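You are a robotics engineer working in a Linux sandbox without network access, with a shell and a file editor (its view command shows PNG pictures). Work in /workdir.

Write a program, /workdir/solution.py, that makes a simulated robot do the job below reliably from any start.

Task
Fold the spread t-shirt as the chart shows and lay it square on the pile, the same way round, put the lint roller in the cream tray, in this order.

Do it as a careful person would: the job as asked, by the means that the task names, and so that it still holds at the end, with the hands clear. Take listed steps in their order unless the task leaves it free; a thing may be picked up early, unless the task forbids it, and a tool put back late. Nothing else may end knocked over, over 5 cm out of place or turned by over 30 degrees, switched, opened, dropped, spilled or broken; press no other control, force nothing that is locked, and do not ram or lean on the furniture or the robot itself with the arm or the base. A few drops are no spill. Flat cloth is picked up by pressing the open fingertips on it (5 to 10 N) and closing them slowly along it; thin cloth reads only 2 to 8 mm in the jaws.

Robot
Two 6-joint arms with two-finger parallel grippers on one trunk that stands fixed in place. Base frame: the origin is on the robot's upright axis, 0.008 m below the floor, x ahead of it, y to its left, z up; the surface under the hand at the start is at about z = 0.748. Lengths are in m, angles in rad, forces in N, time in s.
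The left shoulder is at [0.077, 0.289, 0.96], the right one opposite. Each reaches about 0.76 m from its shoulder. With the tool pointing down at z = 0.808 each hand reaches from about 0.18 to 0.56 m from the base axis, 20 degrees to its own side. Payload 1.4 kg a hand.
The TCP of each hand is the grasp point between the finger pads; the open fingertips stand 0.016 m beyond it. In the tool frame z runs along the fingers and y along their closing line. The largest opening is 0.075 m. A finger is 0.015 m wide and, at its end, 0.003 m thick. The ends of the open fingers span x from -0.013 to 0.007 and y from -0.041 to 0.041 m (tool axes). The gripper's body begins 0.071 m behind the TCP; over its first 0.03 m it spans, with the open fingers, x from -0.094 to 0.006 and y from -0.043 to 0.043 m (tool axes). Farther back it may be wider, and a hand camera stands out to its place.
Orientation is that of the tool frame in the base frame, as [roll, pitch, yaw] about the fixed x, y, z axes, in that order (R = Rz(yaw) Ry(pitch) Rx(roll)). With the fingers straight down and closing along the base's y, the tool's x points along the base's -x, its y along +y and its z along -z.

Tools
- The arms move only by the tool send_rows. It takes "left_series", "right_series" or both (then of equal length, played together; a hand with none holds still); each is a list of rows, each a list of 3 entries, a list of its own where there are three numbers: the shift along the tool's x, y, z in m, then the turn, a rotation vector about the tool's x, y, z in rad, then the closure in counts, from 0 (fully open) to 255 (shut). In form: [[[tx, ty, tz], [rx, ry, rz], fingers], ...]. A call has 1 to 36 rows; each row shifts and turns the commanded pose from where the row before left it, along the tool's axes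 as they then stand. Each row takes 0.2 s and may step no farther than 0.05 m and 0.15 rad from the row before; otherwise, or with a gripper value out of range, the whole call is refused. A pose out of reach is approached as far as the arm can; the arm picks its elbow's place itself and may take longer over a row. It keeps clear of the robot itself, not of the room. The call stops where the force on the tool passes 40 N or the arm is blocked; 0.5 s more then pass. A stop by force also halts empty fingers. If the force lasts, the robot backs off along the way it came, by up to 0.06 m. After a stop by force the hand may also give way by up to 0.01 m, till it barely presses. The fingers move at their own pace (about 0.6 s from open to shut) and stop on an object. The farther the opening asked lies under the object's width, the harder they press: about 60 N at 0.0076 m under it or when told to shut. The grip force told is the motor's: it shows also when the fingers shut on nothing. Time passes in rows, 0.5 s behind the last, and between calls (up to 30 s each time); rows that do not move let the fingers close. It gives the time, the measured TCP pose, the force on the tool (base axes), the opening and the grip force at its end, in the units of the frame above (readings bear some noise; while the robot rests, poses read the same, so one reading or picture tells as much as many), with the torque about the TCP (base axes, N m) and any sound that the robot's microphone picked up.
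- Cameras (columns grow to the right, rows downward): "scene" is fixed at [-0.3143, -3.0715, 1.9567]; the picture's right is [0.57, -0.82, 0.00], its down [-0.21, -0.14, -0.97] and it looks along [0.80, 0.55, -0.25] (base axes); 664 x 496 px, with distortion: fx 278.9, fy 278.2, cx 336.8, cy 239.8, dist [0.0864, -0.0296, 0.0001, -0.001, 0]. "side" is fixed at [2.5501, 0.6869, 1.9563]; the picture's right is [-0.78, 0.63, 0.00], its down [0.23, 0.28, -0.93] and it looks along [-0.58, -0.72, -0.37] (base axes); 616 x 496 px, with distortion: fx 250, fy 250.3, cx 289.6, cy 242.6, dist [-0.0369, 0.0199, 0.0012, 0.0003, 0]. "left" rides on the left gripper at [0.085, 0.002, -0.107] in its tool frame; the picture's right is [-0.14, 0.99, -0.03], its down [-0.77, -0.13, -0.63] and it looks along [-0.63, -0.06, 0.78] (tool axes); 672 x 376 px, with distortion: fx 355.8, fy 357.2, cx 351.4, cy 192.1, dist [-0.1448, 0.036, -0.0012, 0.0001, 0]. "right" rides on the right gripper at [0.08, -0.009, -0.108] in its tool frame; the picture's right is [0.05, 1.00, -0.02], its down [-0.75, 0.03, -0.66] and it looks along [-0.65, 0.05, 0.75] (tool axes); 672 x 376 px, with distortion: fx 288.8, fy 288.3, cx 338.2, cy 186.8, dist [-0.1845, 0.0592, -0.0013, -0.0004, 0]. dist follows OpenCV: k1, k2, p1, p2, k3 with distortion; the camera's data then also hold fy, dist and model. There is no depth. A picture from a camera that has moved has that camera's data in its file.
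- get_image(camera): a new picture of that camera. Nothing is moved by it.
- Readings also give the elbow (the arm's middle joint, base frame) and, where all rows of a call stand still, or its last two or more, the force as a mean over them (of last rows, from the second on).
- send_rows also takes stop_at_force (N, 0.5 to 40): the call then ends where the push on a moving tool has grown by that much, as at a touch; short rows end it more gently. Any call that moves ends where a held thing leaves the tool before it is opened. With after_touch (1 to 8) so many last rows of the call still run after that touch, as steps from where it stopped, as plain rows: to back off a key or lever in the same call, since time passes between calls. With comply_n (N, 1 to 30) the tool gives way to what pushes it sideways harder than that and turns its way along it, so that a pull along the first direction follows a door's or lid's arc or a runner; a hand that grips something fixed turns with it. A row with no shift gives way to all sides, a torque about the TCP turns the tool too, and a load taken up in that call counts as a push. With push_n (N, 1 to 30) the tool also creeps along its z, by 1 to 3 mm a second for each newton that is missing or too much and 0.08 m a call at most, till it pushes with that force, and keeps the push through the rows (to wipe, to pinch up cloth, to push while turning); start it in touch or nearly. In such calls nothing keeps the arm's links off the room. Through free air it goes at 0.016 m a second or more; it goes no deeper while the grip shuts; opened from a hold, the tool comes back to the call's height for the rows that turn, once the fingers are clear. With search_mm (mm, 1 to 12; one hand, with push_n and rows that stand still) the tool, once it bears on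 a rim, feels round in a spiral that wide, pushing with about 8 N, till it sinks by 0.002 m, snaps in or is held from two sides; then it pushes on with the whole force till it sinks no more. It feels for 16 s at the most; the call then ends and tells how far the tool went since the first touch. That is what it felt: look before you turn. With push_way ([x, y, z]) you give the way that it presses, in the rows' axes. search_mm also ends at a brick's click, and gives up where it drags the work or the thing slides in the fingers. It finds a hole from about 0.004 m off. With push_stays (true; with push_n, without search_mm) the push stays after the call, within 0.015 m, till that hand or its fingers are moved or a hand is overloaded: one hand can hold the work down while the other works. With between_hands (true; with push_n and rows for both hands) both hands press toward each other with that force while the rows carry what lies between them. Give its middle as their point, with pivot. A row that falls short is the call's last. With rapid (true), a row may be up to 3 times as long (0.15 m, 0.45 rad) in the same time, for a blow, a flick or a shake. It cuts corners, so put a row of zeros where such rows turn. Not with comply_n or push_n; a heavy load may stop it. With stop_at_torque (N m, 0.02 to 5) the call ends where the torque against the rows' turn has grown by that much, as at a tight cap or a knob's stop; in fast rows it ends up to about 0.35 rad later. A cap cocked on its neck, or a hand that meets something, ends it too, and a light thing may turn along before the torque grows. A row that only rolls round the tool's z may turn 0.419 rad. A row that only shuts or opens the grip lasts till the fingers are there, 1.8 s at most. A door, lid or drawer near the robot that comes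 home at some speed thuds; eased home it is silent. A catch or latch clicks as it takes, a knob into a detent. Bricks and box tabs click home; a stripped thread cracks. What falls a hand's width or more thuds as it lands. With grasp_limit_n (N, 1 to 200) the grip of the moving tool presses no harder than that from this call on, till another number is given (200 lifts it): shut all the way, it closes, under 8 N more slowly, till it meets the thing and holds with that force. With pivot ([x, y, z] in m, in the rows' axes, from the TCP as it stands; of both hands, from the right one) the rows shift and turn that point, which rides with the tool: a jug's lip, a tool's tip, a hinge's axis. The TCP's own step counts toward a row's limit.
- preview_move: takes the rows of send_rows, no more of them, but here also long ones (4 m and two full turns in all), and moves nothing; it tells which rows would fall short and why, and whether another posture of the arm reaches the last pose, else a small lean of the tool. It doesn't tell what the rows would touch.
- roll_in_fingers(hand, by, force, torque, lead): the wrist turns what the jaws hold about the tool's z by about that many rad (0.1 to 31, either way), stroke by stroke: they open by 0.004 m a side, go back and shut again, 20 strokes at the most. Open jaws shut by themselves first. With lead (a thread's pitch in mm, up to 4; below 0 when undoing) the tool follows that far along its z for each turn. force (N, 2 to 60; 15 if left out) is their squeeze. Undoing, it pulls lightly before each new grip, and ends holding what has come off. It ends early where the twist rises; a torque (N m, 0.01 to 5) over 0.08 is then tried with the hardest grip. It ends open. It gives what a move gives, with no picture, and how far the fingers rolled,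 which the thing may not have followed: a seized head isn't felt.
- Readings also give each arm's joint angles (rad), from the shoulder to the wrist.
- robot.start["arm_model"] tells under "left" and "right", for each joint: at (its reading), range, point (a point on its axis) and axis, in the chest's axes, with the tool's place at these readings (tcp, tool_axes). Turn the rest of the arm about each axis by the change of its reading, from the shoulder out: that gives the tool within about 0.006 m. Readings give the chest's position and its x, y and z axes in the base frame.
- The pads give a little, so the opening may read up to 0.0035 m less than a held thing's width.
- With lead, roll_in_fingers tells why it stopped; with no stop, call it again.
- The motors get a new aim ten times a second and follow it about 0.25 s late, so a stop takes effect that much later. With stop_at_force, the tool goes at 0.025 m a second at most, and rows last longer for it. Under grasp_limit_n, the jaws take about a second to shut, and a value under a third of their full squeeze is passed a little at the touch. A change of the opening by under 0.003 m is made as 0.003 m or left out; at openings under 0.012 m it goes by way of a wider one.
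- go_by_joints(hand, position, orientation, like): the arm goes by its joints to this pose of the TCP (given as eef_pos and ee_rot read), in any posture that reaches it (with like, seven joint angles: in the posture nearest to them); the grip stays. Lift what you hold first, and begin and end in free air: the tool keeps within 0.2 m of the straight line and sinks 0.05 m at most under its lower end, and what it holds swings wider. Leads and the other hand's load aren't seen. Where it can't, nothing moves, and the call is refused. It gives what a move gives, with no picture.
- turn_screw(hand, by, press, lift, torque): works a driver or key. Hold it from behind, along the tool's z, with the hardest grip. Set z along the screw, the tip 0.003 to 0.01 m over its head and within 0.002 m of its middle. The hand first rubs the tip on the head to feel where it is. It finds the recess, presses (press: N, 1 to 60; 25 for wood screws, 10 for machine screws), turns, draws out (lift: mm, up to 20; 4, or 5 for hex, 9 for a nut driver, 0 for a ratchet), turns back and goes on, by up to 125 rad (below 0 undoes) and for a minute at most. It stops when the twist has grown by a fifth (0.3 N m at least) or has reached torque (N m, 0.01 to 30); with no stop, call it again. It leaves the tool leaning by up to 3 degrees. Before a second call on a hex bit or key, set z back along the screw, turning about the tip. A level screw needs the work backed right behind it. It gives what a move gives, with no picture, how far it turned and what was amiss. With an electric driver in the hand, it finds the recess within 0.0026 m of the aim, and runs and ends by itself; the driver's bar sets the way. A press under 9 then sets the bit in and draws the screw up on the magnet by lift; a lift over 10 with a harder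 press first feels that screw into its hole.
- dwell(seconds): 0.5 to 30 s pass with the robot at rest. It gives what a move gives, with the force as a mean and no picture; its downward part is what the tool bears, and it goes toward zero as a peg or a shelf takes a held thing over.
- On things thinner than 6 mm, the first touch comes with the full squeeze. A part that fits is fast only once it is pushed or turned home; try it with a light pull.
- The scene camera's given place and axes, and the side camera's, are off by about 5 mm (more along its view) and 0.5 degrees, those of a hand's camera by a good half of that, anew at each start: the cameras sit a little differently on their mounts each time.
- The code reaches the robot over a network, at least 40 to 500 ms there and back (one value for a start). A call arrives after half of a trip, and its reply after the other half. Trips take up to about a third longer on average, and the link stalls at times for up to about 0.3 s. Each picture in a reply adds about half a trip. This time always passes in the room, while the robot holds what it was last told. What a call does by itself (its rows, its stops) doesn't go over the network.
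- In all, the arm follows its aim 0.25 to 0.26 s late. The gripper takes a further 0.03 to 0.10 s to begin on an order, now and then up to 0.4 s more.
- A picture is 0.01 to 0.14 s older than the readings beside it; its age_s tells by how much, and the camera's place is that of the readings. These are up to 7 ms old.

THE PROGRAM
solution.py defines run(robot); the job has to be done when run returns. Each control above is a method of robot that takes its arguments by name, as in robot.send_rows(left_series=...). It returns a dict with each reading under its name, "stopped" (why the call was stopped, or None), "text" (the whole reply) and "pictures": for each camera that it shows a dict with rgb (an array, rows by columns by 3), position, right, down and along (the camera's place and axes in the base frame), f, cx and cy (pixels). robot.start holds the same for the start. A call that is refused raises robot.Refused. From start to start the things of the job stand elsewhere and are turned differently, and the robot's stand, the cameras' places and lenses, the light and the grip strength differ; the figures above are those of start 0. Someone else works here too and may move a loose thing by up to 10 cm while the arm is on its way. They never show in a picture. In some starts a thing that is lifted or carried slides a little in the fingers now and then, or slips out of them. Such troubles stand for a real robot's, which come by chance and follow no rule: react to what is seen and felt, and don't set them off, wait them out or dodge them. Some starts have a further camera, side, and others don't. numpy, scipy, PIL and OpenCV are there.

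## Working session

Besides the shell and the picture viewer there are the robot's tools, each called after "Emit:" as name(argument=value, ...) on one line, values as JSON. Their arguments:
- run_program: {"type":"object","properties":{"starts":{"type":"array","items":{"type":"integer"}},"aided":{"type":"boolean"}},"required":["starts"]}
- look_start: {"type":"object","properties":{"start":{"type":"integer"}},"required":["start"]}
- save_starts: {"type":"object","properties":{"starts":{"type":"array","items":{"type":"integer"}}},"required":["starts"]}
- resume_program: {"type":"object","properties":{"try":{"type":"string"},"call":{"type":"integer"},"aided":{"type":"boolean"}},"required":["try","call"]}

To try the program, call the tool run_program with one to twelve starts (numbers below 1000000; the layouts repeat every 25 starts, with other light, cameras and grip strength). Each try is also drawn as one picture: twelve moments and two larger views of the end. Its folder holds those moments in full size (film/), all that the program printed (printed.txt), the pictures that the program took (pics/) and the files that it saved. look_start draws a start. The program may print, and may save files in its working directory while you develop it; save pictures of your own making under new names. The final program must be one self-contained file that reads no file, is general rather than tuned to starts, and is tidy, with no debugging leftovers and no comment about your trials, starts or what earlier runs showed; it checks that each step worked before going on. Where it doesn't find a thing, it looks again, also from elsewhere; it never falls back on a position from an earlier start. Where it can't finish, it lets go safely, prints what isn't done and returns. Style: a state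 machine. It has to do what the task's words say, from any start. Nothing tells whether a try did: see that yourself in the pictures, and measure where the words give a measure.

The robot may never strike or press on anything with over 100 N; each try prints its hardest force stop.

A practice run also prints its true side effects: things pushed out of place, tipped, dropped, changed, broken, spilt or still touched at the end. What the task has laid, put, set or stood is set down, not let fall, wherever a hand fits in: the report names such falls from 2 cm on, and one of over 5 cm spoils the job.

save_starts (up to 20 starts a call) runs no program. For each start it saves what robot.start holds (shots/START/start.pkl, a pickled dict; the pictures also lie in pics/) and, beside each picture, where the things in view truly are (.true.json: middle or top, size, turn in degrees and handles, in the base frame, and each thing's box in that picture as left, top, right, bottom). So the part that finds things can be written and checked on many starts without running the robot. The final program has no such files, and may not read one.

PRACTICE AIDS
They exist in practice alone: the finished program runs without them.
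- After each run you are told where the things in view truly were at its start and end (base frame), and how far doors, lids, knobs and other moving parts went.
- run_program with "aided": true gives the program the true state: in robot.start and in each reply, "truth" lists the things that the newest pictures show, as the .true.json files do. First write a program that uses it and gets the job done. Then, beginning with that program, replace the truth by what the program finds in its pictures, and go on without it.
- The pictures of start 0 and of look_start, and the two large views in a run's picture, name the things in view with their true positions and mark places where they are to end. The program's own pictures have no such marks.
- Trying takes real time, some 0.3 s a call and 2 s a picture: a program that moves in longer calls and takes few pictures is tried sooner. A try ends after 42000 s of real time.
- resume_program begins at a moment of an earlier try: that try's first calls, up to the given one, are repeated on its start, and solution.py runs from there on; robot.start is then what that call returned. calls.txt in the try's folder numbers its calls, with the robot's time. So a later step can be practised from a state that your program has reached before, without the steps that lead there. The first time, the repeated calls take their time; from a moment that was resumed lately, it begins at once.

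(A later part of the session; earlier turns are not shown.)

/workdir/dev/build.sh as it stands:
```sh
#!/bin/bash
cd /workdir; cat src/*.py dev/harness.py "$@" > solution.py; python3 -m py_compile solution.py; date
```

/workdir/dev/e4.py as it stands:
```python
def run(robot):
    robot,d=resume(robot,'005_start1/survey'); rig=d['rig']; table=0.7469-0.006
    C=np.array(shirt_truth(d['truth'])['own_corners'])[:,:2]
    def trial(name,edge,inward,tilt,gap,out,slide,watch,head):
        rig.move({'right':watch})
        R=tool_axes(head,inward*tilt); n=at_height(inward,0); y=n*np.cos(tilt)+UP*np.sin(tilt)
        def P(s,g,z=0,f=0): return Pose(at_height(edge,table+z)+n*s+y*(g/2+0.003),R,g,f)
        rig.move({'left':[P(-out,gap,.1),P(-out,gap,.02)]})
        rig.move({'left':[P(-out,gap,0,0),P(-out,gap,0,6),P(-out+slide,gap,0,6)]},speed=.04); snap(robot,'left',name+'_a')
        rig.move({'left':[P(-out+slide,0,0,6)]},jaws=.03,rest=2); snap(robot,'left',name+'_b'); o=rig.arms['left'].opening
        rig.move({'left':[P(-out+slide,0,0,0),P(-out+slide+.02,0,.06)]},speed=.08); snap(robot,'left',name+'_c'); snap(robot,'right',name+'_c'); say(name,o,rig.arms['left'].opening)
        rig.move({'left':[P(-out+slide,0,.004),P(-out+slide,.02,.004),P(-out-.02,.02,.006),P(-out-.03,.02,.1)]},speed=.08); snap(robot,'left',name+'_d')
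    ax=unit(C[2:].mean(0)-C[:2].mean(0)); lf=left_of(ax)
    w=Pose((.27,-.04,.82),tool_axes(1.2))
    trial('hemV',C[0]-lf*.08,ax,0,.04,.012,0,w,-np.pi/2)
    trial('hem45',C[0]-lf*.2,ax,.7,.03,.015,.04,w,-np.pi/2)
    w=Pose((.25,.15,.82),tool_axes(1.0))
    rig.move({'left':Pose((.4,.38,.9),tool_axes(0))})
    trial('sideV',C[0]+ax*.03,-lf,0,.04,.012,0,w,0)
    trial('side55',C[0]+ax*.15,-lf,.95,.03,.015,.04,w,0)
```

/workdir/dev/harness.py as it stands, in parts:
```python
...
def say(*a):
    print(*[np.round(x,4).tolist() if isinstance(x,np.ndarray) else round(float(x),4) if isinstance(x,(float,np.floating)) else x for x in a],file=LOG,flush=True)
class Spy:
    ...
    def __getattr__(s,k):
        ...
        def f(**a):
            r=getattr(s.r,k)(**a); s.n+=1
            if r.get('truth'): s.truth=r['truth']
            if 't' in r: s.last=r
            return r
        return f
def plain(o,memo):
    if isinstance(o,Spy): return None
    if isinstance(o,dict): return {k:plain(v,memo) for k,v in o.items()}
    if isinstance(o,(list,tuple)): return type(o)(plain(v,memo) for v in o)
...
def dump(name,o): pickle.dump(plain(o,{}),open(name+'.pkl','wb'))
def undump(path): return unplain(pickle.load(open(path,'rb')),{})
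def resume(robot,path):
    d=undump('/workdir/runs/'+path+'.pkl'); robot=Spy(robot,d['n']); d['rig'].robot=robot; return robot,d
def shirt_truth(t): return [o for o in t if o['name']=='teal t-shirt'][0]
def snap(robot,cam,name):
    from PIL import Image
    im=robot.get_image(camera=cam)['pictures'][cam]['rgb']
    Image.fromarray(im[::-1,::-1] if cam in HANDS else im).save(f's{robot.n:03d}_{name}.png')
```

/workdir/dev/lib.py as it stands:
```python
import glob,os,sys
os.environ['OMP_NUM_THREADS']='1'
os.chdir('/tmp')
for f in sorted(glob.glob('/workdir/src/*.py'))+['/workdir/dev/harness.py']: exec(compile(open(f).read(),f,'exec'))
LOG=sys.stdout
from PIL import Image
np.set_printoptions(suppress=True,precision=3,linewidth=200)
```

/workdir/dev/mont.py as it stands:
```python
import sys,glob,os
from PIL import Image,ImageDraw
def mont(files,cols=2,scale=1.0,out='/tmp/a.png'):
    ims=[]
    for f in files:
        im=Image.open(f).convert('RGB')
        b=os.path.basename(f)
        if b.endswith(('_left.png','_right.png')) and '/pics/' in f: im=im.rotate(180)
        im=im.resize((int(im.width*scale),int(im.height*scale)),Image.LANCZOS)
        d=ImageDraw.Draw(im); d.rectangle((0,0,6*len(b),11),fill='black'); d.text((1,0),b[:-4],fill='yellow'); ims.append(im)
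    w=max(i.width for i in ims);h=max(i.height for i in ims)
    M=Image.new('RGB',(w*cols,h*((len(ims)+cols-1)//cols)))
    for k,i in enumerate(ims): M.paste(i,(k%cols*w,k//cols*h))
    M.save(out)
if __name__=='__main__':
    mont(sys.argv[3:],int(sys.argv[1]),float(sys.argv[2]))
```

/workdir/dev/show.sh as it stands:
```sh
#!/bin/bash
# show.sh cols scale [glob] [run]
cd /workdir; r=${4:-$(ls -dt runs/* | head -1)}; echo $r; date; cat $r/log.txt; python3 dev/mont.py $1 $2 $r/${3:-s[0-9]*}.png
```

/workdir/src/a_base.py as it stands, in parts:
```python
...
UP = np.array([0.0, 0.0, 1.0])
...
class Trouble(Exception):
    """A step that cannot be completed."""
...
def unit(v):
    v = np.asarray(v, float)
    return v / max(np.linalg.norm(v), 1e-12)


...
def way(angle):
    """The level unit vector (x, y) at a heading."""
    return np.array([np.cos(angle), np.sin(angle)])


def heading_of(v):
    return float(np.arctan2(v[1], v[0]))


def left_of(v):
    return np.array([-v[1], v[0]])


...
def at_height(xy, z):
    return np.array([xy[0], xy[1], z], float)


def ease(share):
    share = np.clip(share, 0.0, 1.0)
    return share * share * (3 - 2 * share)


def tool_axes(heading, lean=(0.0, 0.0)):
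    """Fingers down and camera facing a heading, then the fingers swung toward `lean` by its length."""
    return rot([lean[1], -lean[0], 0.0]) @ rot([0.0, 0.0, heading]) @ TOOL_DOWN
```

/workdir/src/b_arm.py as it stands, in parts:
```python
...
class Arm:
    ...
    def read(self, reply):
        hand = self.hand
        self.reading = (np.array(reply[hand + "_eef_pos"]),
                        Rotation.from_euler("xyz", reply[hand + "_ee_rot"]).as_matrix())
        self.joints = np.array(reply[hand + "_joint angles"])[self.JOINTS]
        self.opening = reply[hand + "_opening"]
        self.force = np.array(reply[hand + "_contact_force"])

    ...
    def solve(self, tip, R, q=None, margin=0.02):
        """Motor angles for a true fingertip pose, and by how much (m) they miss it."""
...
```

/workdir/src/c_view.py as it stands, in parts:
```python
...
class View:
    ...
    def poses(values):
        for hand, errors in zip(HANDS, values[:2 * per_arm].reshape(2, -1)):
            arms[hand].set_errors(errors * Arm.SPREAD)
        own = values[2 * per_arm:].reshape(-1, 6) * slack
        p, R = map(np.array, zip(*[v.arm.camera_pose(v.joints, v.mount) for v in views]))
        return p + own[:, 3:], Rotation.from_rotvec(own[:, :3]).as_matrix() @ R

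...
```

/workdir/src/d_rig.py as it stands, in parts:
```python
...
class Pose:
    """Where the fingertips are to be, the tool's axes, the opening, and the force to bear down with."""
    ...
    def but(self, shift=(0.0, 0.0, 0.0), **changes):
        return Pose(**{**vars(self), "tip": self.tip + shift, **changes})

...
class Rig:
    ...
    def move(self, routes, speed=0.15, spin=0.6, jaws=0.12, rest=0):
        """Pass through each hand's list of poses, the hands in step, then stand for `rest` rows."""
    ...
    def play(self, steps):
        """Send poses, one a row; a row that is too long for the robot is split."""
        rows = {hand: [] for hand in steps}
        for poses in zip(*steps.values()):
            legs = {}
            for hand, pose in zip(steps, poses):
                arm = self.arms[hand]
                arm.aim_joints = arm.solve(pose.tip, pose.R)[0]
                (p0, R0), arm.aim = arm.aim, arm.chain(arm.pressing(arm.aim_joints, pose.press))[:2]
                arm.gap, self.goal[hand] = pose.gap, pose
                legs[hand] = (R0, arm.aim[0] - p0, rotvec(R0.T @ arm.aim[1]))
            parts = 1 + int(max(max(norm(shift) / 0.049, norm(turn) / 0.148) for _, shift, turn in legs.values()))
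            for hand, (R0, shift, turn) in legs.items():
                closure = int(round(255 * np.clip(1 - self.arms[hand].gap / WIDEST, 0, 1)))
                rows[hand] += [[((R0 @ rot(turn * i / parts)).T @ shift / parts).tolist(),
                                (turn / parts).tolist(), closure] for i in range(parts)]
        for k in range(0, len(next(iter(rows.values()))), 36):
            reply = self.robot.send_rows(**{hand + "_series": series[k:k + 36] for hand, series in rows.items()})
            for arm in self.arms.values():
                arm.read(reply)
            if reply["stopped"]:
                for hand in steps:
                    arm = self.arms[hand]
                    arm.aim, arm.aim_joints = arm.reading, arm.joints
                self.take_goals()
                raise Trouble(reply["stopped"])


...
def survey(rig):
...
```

View /tmp/a.png

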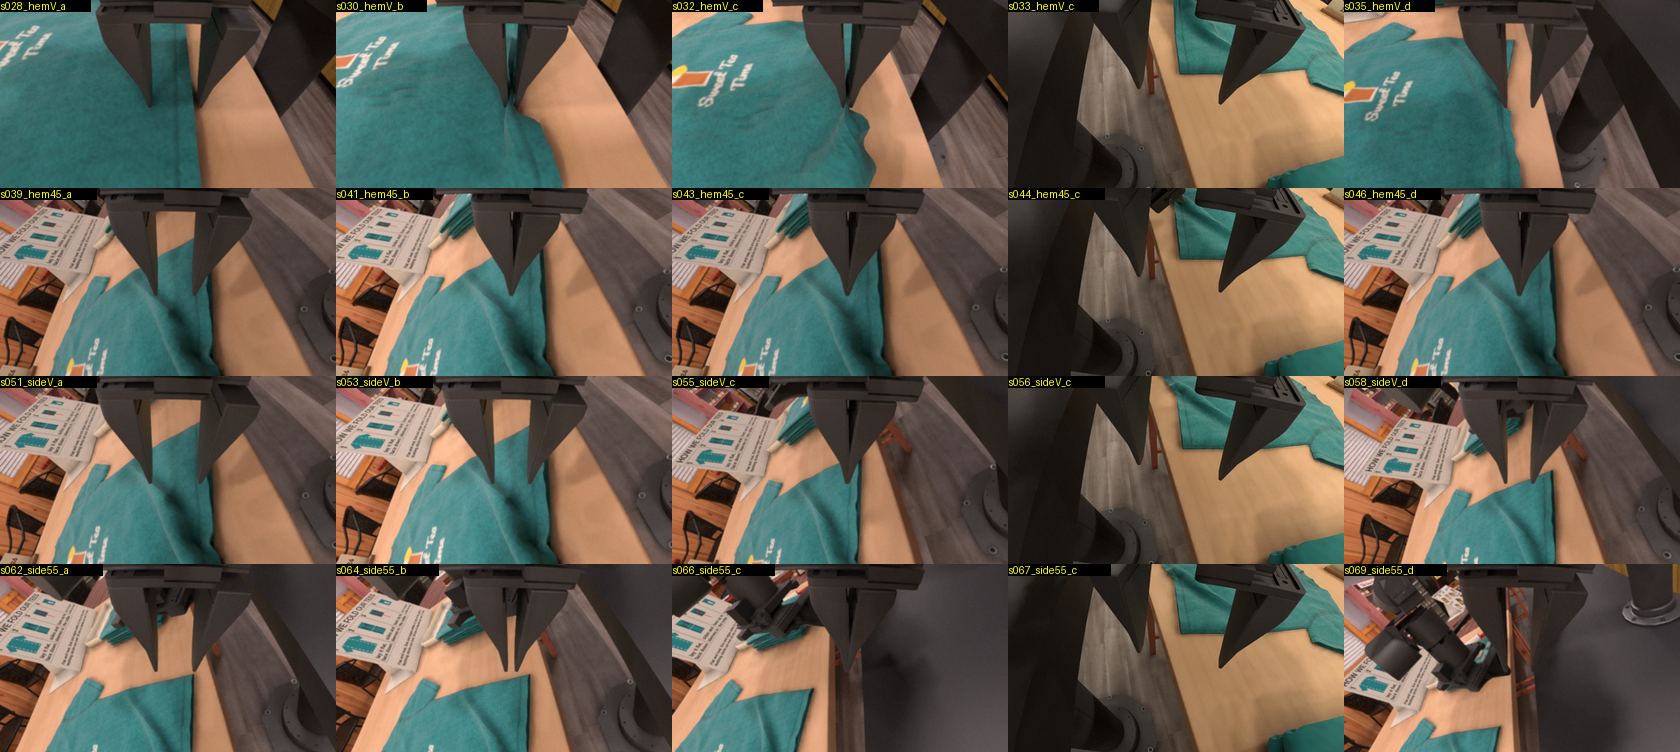

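```bash
cd /workdir; python3 - <<'E'
s=open('dev/harness.py').read()
s=s.replace("            if 't' in r: s.last=r\n","""            if 't' in r:
                s.last=r
                x=[l for l in r['text'].split('\\n') if not l.startswith(('t:','left_','right_','chest','head pan','left joints allow','right joints allow'))]
                if x: say('   !! call',s.n,x,[k for k in r if not k.startswith(('left','right','chest','head'))] if s.n<0 else '')
""")
open('dev/harness.py','w').write(s)
s=open('dev/e4.py').read()
s=s[:s.index("    w=Pose((.25")]+"    say(list(robot.last))\n"
open('dev/e4b.py','w').write(s.replace("    trial('hemV'","    #trial('hemV'"))
E
dev/build.sh dev/e4b.py; cd dev; python3 - <<'E'
from lib import *
d=undump('/workdir/runs/005_start1/survey.pkl'); a=d['rig'].arms['left']
print(a.solve(np.array([.32,.15,.76]),tool_axes(-np.pi/2,(.7,0))))
E
```

```text
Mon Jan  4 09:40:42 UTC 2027
(array([ 0.908,  0.414,  2.62 , -0.348,  2.083, -0.809]), 4.773931930024992e-05)
```

Emit:
resume_program(try="005_start1", call=24, aided=true)

```text
start 1: the program ran to its end; ended at 34 s after 11 calls; force stops 0; side effects: none; picture: runs/007_start1/film.png
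truly, at the start (base frame, m): teal t-shirt middle [0.557, 0.176, 0.748], its own corners (two of the hem, then the upper outer ends) [[0.33, 0.348, 0.747], [0.322, 0.015, 0.748], [0.666, -0.078, 0.748], [0.673, 0.425, 0.747]], the middle of its top edge [0.76, 0.172, 0.747], 100% lying open; lint roller middle [0.457, -0.43, 0.764], turned -65.0 degrees; tee tray top [0.639, -0.344, 0.75], turned -94.0 degrees; folded teal t-shirt middle [0.457, -0.232, 0.795]; folded teal t-shirt middle [0.451, -0.231, 0.775]; folded teal t-shirt middle [0.457, -0.237, 0.755]; cream tray middle [0.639, -0.344, 0.76], turned -94.0 degrees
truly, at the end (base frame, m): teal t-shirt middle [0.557, 0.176, 0.748], its own corners (two of the hem, then the upper outer ends) [[0.33, 0.348, 0.747], [0.322, 0.015, 0.748], [0.666, -0.078, 0.748], [0.673, 0.425, 0.747]], the middle of its top edge [0.76, 0.172, 0.747], 100% lying open; lint roller middle [0.457, -0.43, 0.764], turned -65.0 degrees; tee tray top [0.639, -0.344, 0.75], turned -94.0 degrees; folded teal t-shirt middle [0.451, -0.231, 0.775]; folded teal t-shirt middle [0.457, -0.232, 0.795]; folded teal t-shirt middle [0.457, -0.237, 0.755]
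```

```bash
cd /workdir; dev/show.sh 5 0.5
```

```text
runs/007_start1
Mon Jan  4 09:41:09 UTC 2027
   !! call 26 ['left hand out of reach, approached as far as the arm can: row 12 (row 12: the arm would meet the other arm; short by 0.011 m and 0.0 rad)'] 
   !! call 27 ['left hand out of reach, approached as far as the arm can: row 1 (row 1: the arm would meet the other arm; short by 0.007 m and 0.0 rad)'] 
   !! call 31 ['left hand out of reach, approached as far as the arm can: row 5 (row 5: the arm would meet the other arm; short by 0.007 m and 0.0 rad)'] 
hem45 0.0 0.0
   !! call 34 ['left hand out of reach, approached as far as the arm can: row 3 (row 3: the arm would meet the other arm; short by 0.007 m and 0.0 rad)'] 
['stopped', 'text', 't', 'left_eef_pos', 'left_ee_rot', 'left_contact_force', 'left_torque', 'left_opening', 'left_finger_force', 'left_joint angles', 'left_elbow', 'left hand out of reach, approached as far as the arm can', 'right_eef_pos', 'right_ee_rot', 'right_contact_force', 'right_torque', 'right_opening', 'right_finger_force', 'right_joint angles', 'right_elbow', "left joints allow a turn about the tool's z of", 'chest position', 'chest axes', 'head pan, tilt', 'truth', 'pictures']
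```

```bash
cd /workdir; python3 - <<'E'
s=open('src/d_rig.py').read()
s=s.replace('''            if reply["stopped"]:
''','''            short = [line for line in reply["text"].splitlines() if "out of reach" in line]
            if reply["stopped"] or short:
''').replace('raise Trouble(reply["stopped"])','raise Trouble(reply["stopped"] or short[0])')
open('src/d_rig.py','w').write(s)
s=open('dev/e4.py').read()
s=s.replace("w=Pose((.27,-.04,.82),tool_axes(1.2))","w=Pose((.3,-.2,.9),tool_axes(1.2))").replace("    w=Pose((.25,.15,.82),tool_axes(1.0))\n","").replace(" snap(robot,'right',name+'_c');","").replace("    trial('hemV'","    #trial('hemV'")
s=s.replace("trial('sideV',C[0]+ax*.03","trial('sideV',C[0]+ax*.06").replace("trial('side55',C[0]+ax*.15","trial('side55',C[0]+ax*.19")
open('dev/e4.py','w').write(s)
E
dev/build.sh dev/e4.py
```

```text
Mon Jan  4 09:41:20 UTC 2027
```

Emit:
resume_program(try="005_start1", call=24, aided=true)

```text
start 1: the program crashed; ended at 28 s after 3 calls; force stops 1, the hardest at 47 N; side effects: none; picture: runs/008_start1/film.png
truly, at the start (base frame, m): teal t-shirt middle [0.557, 0.176, 0.748], its own corners (two of the hem, then the upper outer ends) [[0.33, 0.348, 0.747], [0.322, 0.015, 0.748], [0.666, -0.078, 0.748], [0.673, 0.425, 0.747]], the middle of its top edge [0.76, 0.172, 0.747], 100% lying open; lint roller middle [0.457, -0.43, 0.764], turned -65.0 degrees; tee tray top [0.639, -0.344, 0.75], turned -94.0 degrees; folded teal t-shirt middle [0.457, -0.232, 0.795]; folded teal t-shirt middle [0.451, -0.231, 0.775]; folded teal t-shirt middle [0.457, -0.237, 0.755]; cream tray middle [0.639, -0.344, 0.76], turned -94.0 degrees
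truly, at the end (base frame, m): teal t-shirt middle [0.557, 0.176, 0.748], its own corners (two of the hem, then the upper outer ends) [[0.33, 0.348, 0.747], [0.322, 0.015, 0.748], [0.666, -0.078, 0.748], [0.673, 0.425, 0.747]], the middle of its top edge [0.76, 0.172, 0.747], 100% lying open; lint roller middle [0.457, -0.43, 0.764], turned -65.0 degrees; tee tray top [0.639, -0.344, 0.75], turned -94.0 degrees; folded teal t-shirt middle [0.457, -0.232, 0.795]; folded teal t-shirt middle [0.451, -0.231, 0.775]; folded teal t-shirt middle [0.457, -0.237, 0.755]; cream tray middle [0.639, -0.344, 0.76], turned -94.0 degrees
Traceback (most recent call last):
  File "solution.py", line 548, in run
    trial('hem45',C[0]-lf*.2,ax,.7,.03,.015,.04,w,-np.pi/2)
    ~~~~~^^^^^^^^^^^^^^^^^^^^^^^^^^^^^^^^^^^^^^^^^^^^^^^^^^
  File "solution.py", line 541, in trial
    rig.move({'left':[P(-out,gap,0,0),P(-out,gap,0,6),P(-out+slide,gap,0,6)]},speed=.04); snap(robot,'left',name+'_a')
    ~~~~~~~~^^^^^^^^^^^^^^^^^^^^^^^^^^^^^^^^^^^^^^^^^^^^^^^^^^^^^^^^^^^^^^^^^^^^^^^^^^^^
  File "solution.py", line 442, in move
    self.play({hand: poses[1:] + poses[-1:] * rest for hand, poses in steps.items()})
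    ~~~~~~~~~^^^^^^^^^^^^^^^^^^^^^^^^^^^^^^^^^^^^^^^^^^^^^^^^^^^^^^^^^^^^^^^^^^^^^^^^
  File "solution.py", line 470, in play
    raise Trouble(reply["stopped"] or short[0])
<run_path>.Trouble: stopped in row 11 (left hand): the force on the tool passed its limit at 47 N (the readings are from after the stop); the commanded pose is now the measured one
```

```bash
cd /workdir; dev/show.sh 4 0.6
```

```text
runs/008_start1
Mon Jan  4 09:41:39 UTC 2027
   !! call 27 ['stops so far: 1, the hardest at 47 N', 'stopped in row 11 (left hand): the force on the tool passed its limit at 47 N (the readings are from after the stop); the commanded pose is now the measured one'] Traceback (most recent call last):
  File "/workdir/dev/mont.py", line 16, in <module>
    mont(sys.argv[3:],int(sys.argv[1]),float(sys.argv[2]))
    ~~~~^^^^^^^^^^^^^^^^^^^^^^^^^^^^^^^^^^^^^^^^^^^^^^^^^^
  File "/workdir/dev/mont.py", line 6, in mont
    im=Image.open(f).convert('RGB')
       ~~~~~~~~~~^^^
    fp = builtins.open(filename, "rb")
FileNotFoundError: [Errno 2] No such file or directory: 'runs/008_start1/s[0-9]*.png'
```

View /tmp/a.png

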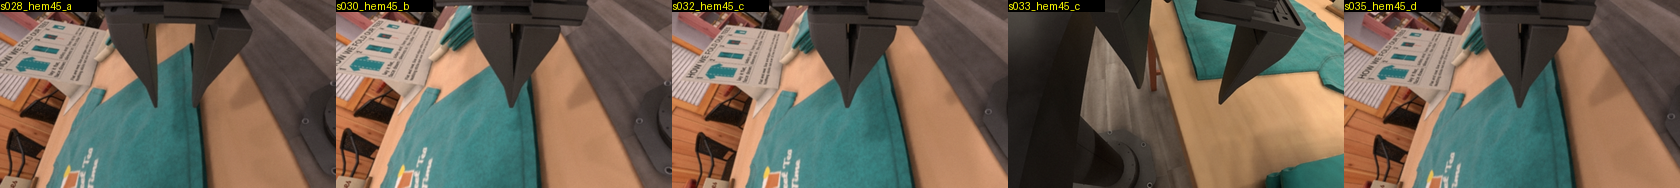

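```bash
cd /workdir; sed -i 's/^cd \/workdir; r=/rm -f \/tmp\/a.png; cd \/workdir; r=/' dev/show.sh
cat >> dev/harness.py <<'E'
def run(robot):
    import traceback
    try: main(robot)
    except Exception: say(traceback.format_exc()[-900:])
E
cat > dev/e4.py <<'E'
def main(robot):
    robot,d=resume(robot,'005_start1/survey'); rig=d['rig']; table=0.7469-0.006
    C=np.array(shirt_truth(d['truth'])['own_corners'])[:,:2]
    rig.move({'right':Pose((.3,-.2,.9),tool_axes(1.2))})
    def trial(name,edge,inward,tilt,gap,out,slide,head):
        R=tool_axes(head,inward*tilt); n=at_height(inward,0); y=n*np.cos(tilt)+UP*np.sin(tilt)
        def P(s,g,z=0,f=0): return Pose(at_height(edge,table+z)+n*s+y*(g/2),R,g,f)
        rig.move({'left':[P(-out,gap,.1),P(-out,gap,.02)]})
        rig.move({'left':[P(-out,gap,0,0),P(-out,gap,0,5)]},speed=.04); snap(robot,'left',name+'_a')
        rig.move({'left':[P(-out+slide,0,0,5)]},jaws=.03,rest=2); snap(robot,'left',name+'_b'); o=rig.arms['left'].opening; f=rig.arms['left'].force
        rig.move({'left':[P(-out+slide,0,0,0),P(-out+slide+.02,0,.05)]},speed=.08); snap(robot,'left',name+'_c'); say(name,o,f,rig.arms['left'].opening)
        rig.move({'left':[P(.005,0,.004),P(.005,.02,.004),P(-out-.02,.02,.006),P(-out-.03,.02,.1)]},speed=.08); snap(robot,'left',name+'_d')
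        say(shirt_truth(robot.truth)['own_corners']); C[:]=np.array(shirt_truth(robot.truth)['own_corners'])[:,:2]
    ax=unit(C[2:].mean(0)-C[:2].mean(0)); lf=left_of(ax)
    trial('sideV',C[0]+ax*.03,-lf,0,.04,.010,.02,0)
    trial('side25',C[0]+ax*.10,-lf,.45,.05,.005,.024,0)
    trial('side45',C[0]+ax*.17,-lf,.8,.07,.005,.026,0)
    trial('sideV30',C[0]+ax*.03,-lf,0,.03,.015,.01,0)
E
dev/build.sh dev/e4.py
```

```text
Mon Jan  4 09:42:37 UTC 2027
```

Emit:
resume_program(try="005_start1", call=24, aided=true)

```text
start 1: the program ran to its end; ended at 77 s after 37 calls; force stops 0; side effects: none; picture: runs/009_start1/film.png
truly, at the start (base frame, m): teal t-shirt middle [0.557, 0.176, 0.748], its own corners (two of the hem, then the upper outer ends) [[0.33, 0.348, 0.747], [0.322, 0.015, 0.748], [0.666, -0.078, 0.748], [0.673, 0.425, 0.747]], the middle of its top edge [0.76, 0.172, 0.747], 100% lying open; lint roller middle [0.457, -0.43, 0.764], turned -65.0 degrees; tee tray top [0.639, -0.344, 0.75], turned -94.0 degrees; folded teal t-shirt middle [0.457, -0.232, 0.795]; folded teal t-shirt middle [0.451, -0.231, 0.775]; folded teal t-shirt middle [0.457, -0.237, 0.755]; cream tray middle [0.639, -0.344, 0.76], turned -94.0 degrees
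truly, at the end (base frame, m): teal t-shirt middle [0.55, 0.188, 0.748], its own corners (two of the hem, then the upper outer ends) [[0.337, 0.372, 0.747], [0.309, 0.044, 0.749], [0.648, -0.07, 0.747], [0.666, 0.429, 0.747]], the middle of its top edge [0.751, 0.176, 0.747], 100% lying open; lint roller middle [0.457, -0.43, 0.764], turned -65.0 degrees; tee tray top [0.639, -0.344, 0.75], turned -94.0 degrees; folded teal t-shirt middle [0.457, -0.232, 0.795]; folded teal t-shirt middle [0.451, -0.231, 0.775]; folded teal t-shirt middle [0.457, -0.237, 0.755]; cream tray middle [0.639, -0.344, 0.76], turned -94.0 degrees
```

```bash
cd /workdir; dev/show.sh 4 0.55
```

```text
runs/009_start1
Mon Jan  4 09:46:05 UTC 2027
sideV 0.0032 [0.6, 0.5, 8.3] 0.0029
[[0.333, 0.362, 0.747], [0.311, 0.036, 0.748], [0.653, -0.073, 0.748], [0.668, 0.43, 0.747]]
side25 0.0 [-1.2, 2.1, 6.3] 0.0
[[0.334, 0.362, 0.747], [0.311, 0.036, 0.747], [0.653, -0.073, 0.748], [0.668, 0.43, 0.747]]
side45 0.0 [-0.1, 1.8, 6.5] 0.0
[[0.335, 0.363, 0.747], [0.311, 0.036, 0.747], [0.653, -0.073, 0.748], [0.666, 0.429, 0.747]]
sideV30 0.0 [1.1, -0.7, 6.6] 0.0
[[0.337, 0.372, 0.747], [0.309, 0.044, 0.749], [0.648, -0.07, 0.747], [0.666, 0.429, 0.747]]
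```

View /tmp/a.png

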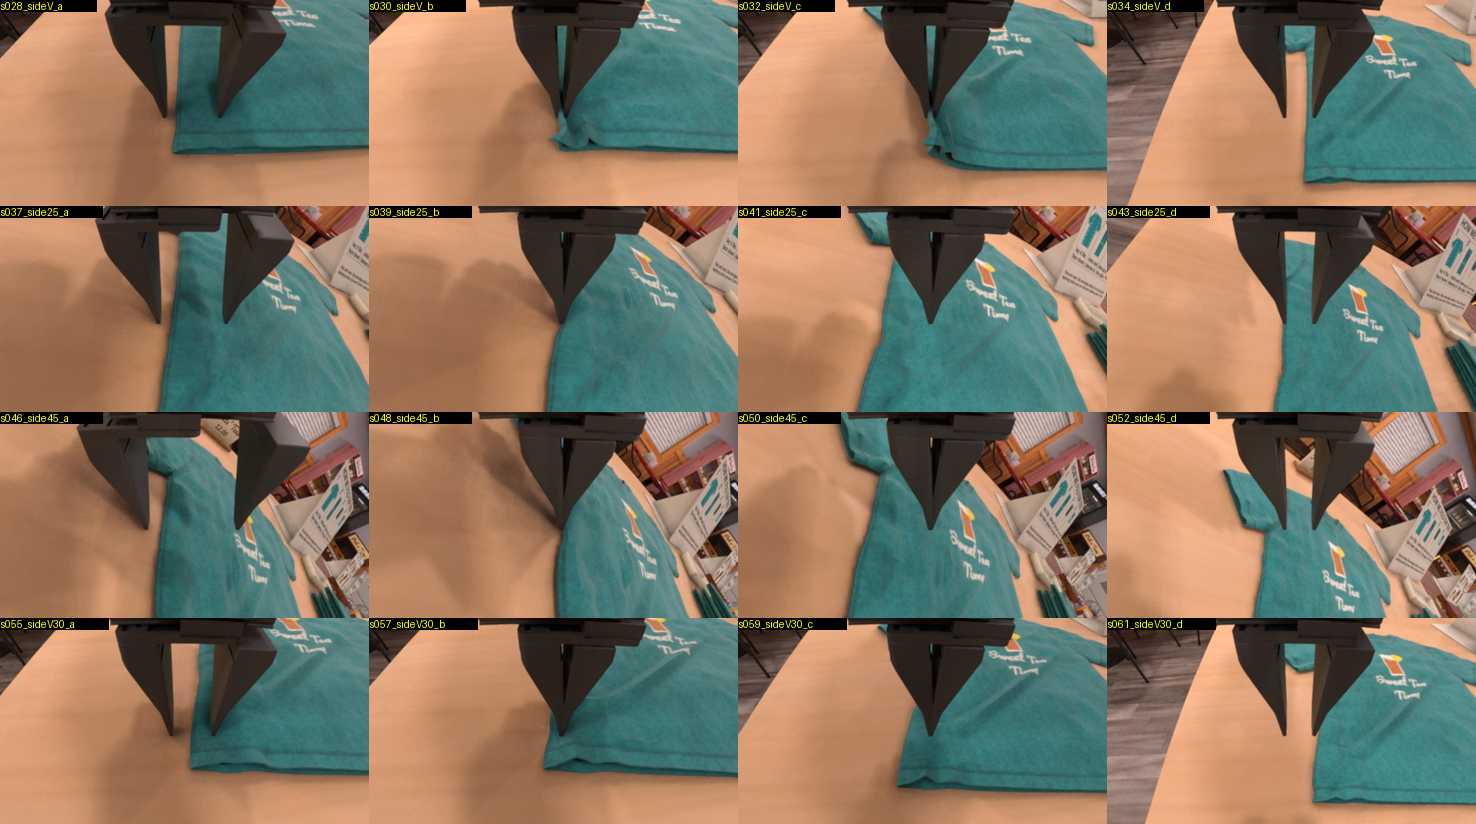

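```bash
cd /workdir; cat > src/e_grip.py <<'E'
# ---------------------------------------------------------------- handling cloth

def outward(arm, point):
    return unit(np.asarray(point)[:2] - arm.foot)


def reaches(arm, tip, R):
    """Whether the arm gets there with some room left in its joints."""
    seed = np.array([0.0, 0.7, 1.5, 0.6, 1.57, 0.0])
    seed[0] = heading_of(outward(arm, tip)) * np.sign(arm.axes[0, 2])
    q, miss = arm.solve(tip, R, seed, margin=0.07)
    return miss < 5e-4 and q[2] > 0.62


def least_lean(arm, tip, heading):
    """How far the fingers must swing outward for the arm to reach a point."""
    for lean in np.arange(0.0, 1.8, 0.06):
        if reaches(arm, tip, tool_axes(heading, lean * outward(arm, tip))):
            return lean
    raise Trouble(f"the {arm.hand} hand can't reach {np.round(tip, 2).tolist()}")


def carried(arm, tips, headings, gap=0.0):
    """Poses along a path, with the fingers as upright as the reach allows."""
    leans = np.array([least_lean(arm, tip, heading) for tip, heading in zip(tips, headings)])
    return [Pose(tip, tool_axes(heading, lean * outward(arm, tip)), gap)
            for tip, heading, lean in zip(tips, headings, leans)]


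def pinch_pose(arm, tip, heading):
    """The reachable pose with both fingertips level that is nearest to upright at that heading."""
    options = [(turn, lean) for turn in np.radians(np.arange(-80, 81, 5)) for lean in np.radians(np.arange(0, 36, 5))]
    for turn, lean in sorted(options, key=lambda o: o[0] ** 2 + o[1] ** 2):
        R = tool_axes(heading + turn, lean * way(heading + turn))
        if reaches(arm, tip, R) and reaches(arm, tip + 0.03 * UP, R):
            return Pose(tip, R), heading + turn
    raise Trouble(f"the {arm.hand} hand can't pinch at {np.round(tip, 2).tolist()}")


E
cat >> dev/harness.py <<'E'
def corners(robot):
    t=shirt_truth(robot.truth); return np.array(t['own_corners']+[t['neck']])[:,:2]
def pinch(rig,poses,gap=.04,f=6):
    rig.move({h:[P.but((0,0,.07),gap=gap),P.but((0,0,.02),gap=gap)] for h,P in poses.items()})
    rig.move({h:[P.but(gap=gap),P.but(gap=gap,press=f),P.but(gap=gap,press=f),P.but(gap=0,press=f)] for h,P in poses.items()},speed=.04,jaws=.03,rest=2)
    say('pinch',[(h,rig.arms[h].opening,np.round(1e3*(rig.tip(h)-P.tip),1).tolist()) for h,P in poses.items()])
def save(robot,name,**k): dump(name,dict(n=robot.n,truth=robot.truth,**k)); say('saved',name,robot.n)
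E
cat > dev/e5.py <<'E'
def main(robot):
    robot,d=resume(robot,'005_start1/survey'); robot.truth=d['truth']; rig=d['rig']; table=0.7469-0.004
    L,Rr=rig.arms['left'],rig.arms['right']
    C=corners(robot); ax=unit(C[4]-C[:2].mean(0)); lf=left_of(ax); h=heading_of(ax)
    # press-drag
    P,_=pinch_pose(L,at_height(C[0]+ax*.26-lf*.03,table),h); P.gap=.04
    rig.move({'left':[P.but((0,0,.1)),P.but((0,0,.02))],'right':Pose((.3,-.2,.93),tool_axes(.9))})
    rig.move({'left':[P,P.but(press=4),P.but(press=4)]},speed=.04)
    rig.move({'left':[P.but((-.12,.08,0),press=4),P.but((-.12,.08,0)),P.but((-.12,.08,.1))]},speed=.08); snap(robot,'scene','drag'); snap(robot,'right','drag')
    C=corners(robot); say(C); ax=unit(C[4]-C[:2].mean(0)); lf=left_of(ax); h=heading_of(ax)
    PL,hl=pinch_pose(L,at_height(C[2]+lf*.03+ax*.002,table),h); PR,hr=pinch_pose(Rr,at_height(C[1]+lf*.02+ax*.014,table),h); say(h,hl,hr)
    pinch(rig,{'left':PL,'right':PR},gap=.032); snap(robot,'left','pinch'); snap(robot,'right','pinch')
    span=(PL.tip-PR.tip)[:2]@ax-.004; off=.075
    save(robot,'held',rig=rig,PL=PL,PR=PR,h=h,hl=hl,hr=hr,span=span)
    h1=np.pi/2; H0=PR.tip; H1=np.array([.45,-.03,table+.45]); 
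    def both(keys):
        TL=[];TR=[];HL=[];HR=[]
        for H,hh,el,w in keys:
            a=way(hh); o=at_height(-left_of(a),0)*np.cos(el)+UP*np.sin(el)
            TR.append(H); TL.append(H+at_height(a,0)*span+o*off); HL.append(hh+w*(hl-h)); HR.append(hh+w*(hr-h))
        return {'left':carried(L,TL,HL),'right':carried(Rr,TR,HR)}
    def key(s):
        H=H0+(H1-H0)*np.array([ease(s*1.3-.3),ease(s*1.3-.3),min(1,s*1.4)]); return H,h+(h1-h)*ease(s*1.15-.1),np.pi/2*ease(s*3),1-s
    rig.move({'left':PL.but((0,0,.01),gap=0),'right':PR.but((0,0,.01),gap=0)})
    rig.move(both([key(s) for s in np.linspace(.1,.5,5)])); snap(robot,'scene','half')
    rig.move(both([key(s) for s in np.linspace(.6,1,5)])); snap(robot,'scene','hang'); say(L.opening,Rr.opening,shirt_truth(robot.truth))
    K=lambda x,z,el=90:(np.array([x,-.03,table+z]),h1,np.radians(el),0)
    rig.move(both([K(.55,.45),K(.66,.44)]),speed=.1,rest=2); snap(robot,'scene','out');  snap(robot,'side','out')
    rig.move(both([K(.6,.39),K(.5,.3),K(.42,.22)]),speed=.12); snap(robot,'scene','lay')
    rig.move(both([K(.34,.14,100),K(.27,.06,120),K(.23,.03,150)]),speed=.12); snap(robot,'scene','laid'); say(shirt_truth(robot.truth))
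    save(robot,'laid',rig=rig,span=span)
E
dev/build.sh dev/e5.py
```

```text
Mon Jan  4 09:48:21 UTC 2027
```

Emit:
resume_program(try="005_start1", call=24, aided=true)

```text
start 1: the program ran to its end; ended at 32 s after 5 calls; force stops 0; side effects: none; picture: runs/010_start1/film.png
truly, at the start (base frame, m): teal t-shirt middle [0.557, 0.176, 0.748], its own corners (two of the hem, then the upper outer ends) [[0.33, 0.348, 0.747], [0.322, 0.015, 0.748], [0.666, -0.078, 0.748], [0.673, 0.425, 0.747]], the middle of its top edge [0.76, 0.172, 0.747], 100% lying open; lint roller middle [0.457, -0.43, 0.764], turned -65.0 degrees; tee tray top [0.639, -0.344, 0.75], turned -94.0 degrees; folded teal t-shirt middle [0.457, -0.232, 0.795]; folded teal t-shirt middle [0.451, -0.231, 0.775]; folded teal t-shirt middle [0.457, -0.237, 0.755]; cream tray middle [0.639, -0.344, 0.76], turned -94.0 degrees
truly, at the end (base frame, m): teal t-shirt middle [0.497, 0.245, 0.749], its own corners (two of the hem, then the upper outer ends) [[0.241, 0.334, 0.747], [0.352, 0.02, 0.747], [0.654, 0.031, 0.748], [0.536, 0.514, 0.747]], the middle of its top edge [0.675, 0.297, 0.747], 98% lying open; lint roller middle [0.457, -0.43, 0.764], turned -65.0 degrees; tee tray top [0.639, -0.344, 0.75], turned -94.0 degrees; folded teal t-shirt middle [0.457, -0.232, 0.795]; folded teal t-shirt middle [0.451, -0.231, 0.775]; folded teal t-shirt middle [0.457, -0.237, 0.755]; cream tray middle [0.639, -0.344, 0.76], turned -94.0 degrees
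```

```bash
cd /workdir; dev/show.sh 3 0.75
```

```text
runs/010_start1
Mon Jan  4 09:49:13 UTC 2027
[[0.241, 0.334], [0.352, 0.02], [0.654, 0.031], [0.536, 0.514], [0.675, 0.297]]
Traceback (most recent call last):
  File "solution.py", line 574, in run
    try: main(robot)
         ~~~~^^^^^^^
  File "solution.py", line 593, in main
    PL,hl=pinch_pose(L,at_height(C[2]+lf*.03+ax*.002,table),h); PR,hr=pinch_pose(Rr,at_height(C[1]+lf*.02+ax*.014,table),h); say(h,hl,hr)
          ~~~~~~~~~~^^^^^^^^^^^^^^^^^^^^^^^^^^^^^^^^^^^^^^^^^^
  File "solution.py", line 525, in pinch_pose
    raise Trouble(f"the {arm.hand} hand can't pinch at {np.round(tip, 2).tolist()}")
<run_path>.Trouble: the left hand can't pinch at [0.65, 0.06, 0.74]
```

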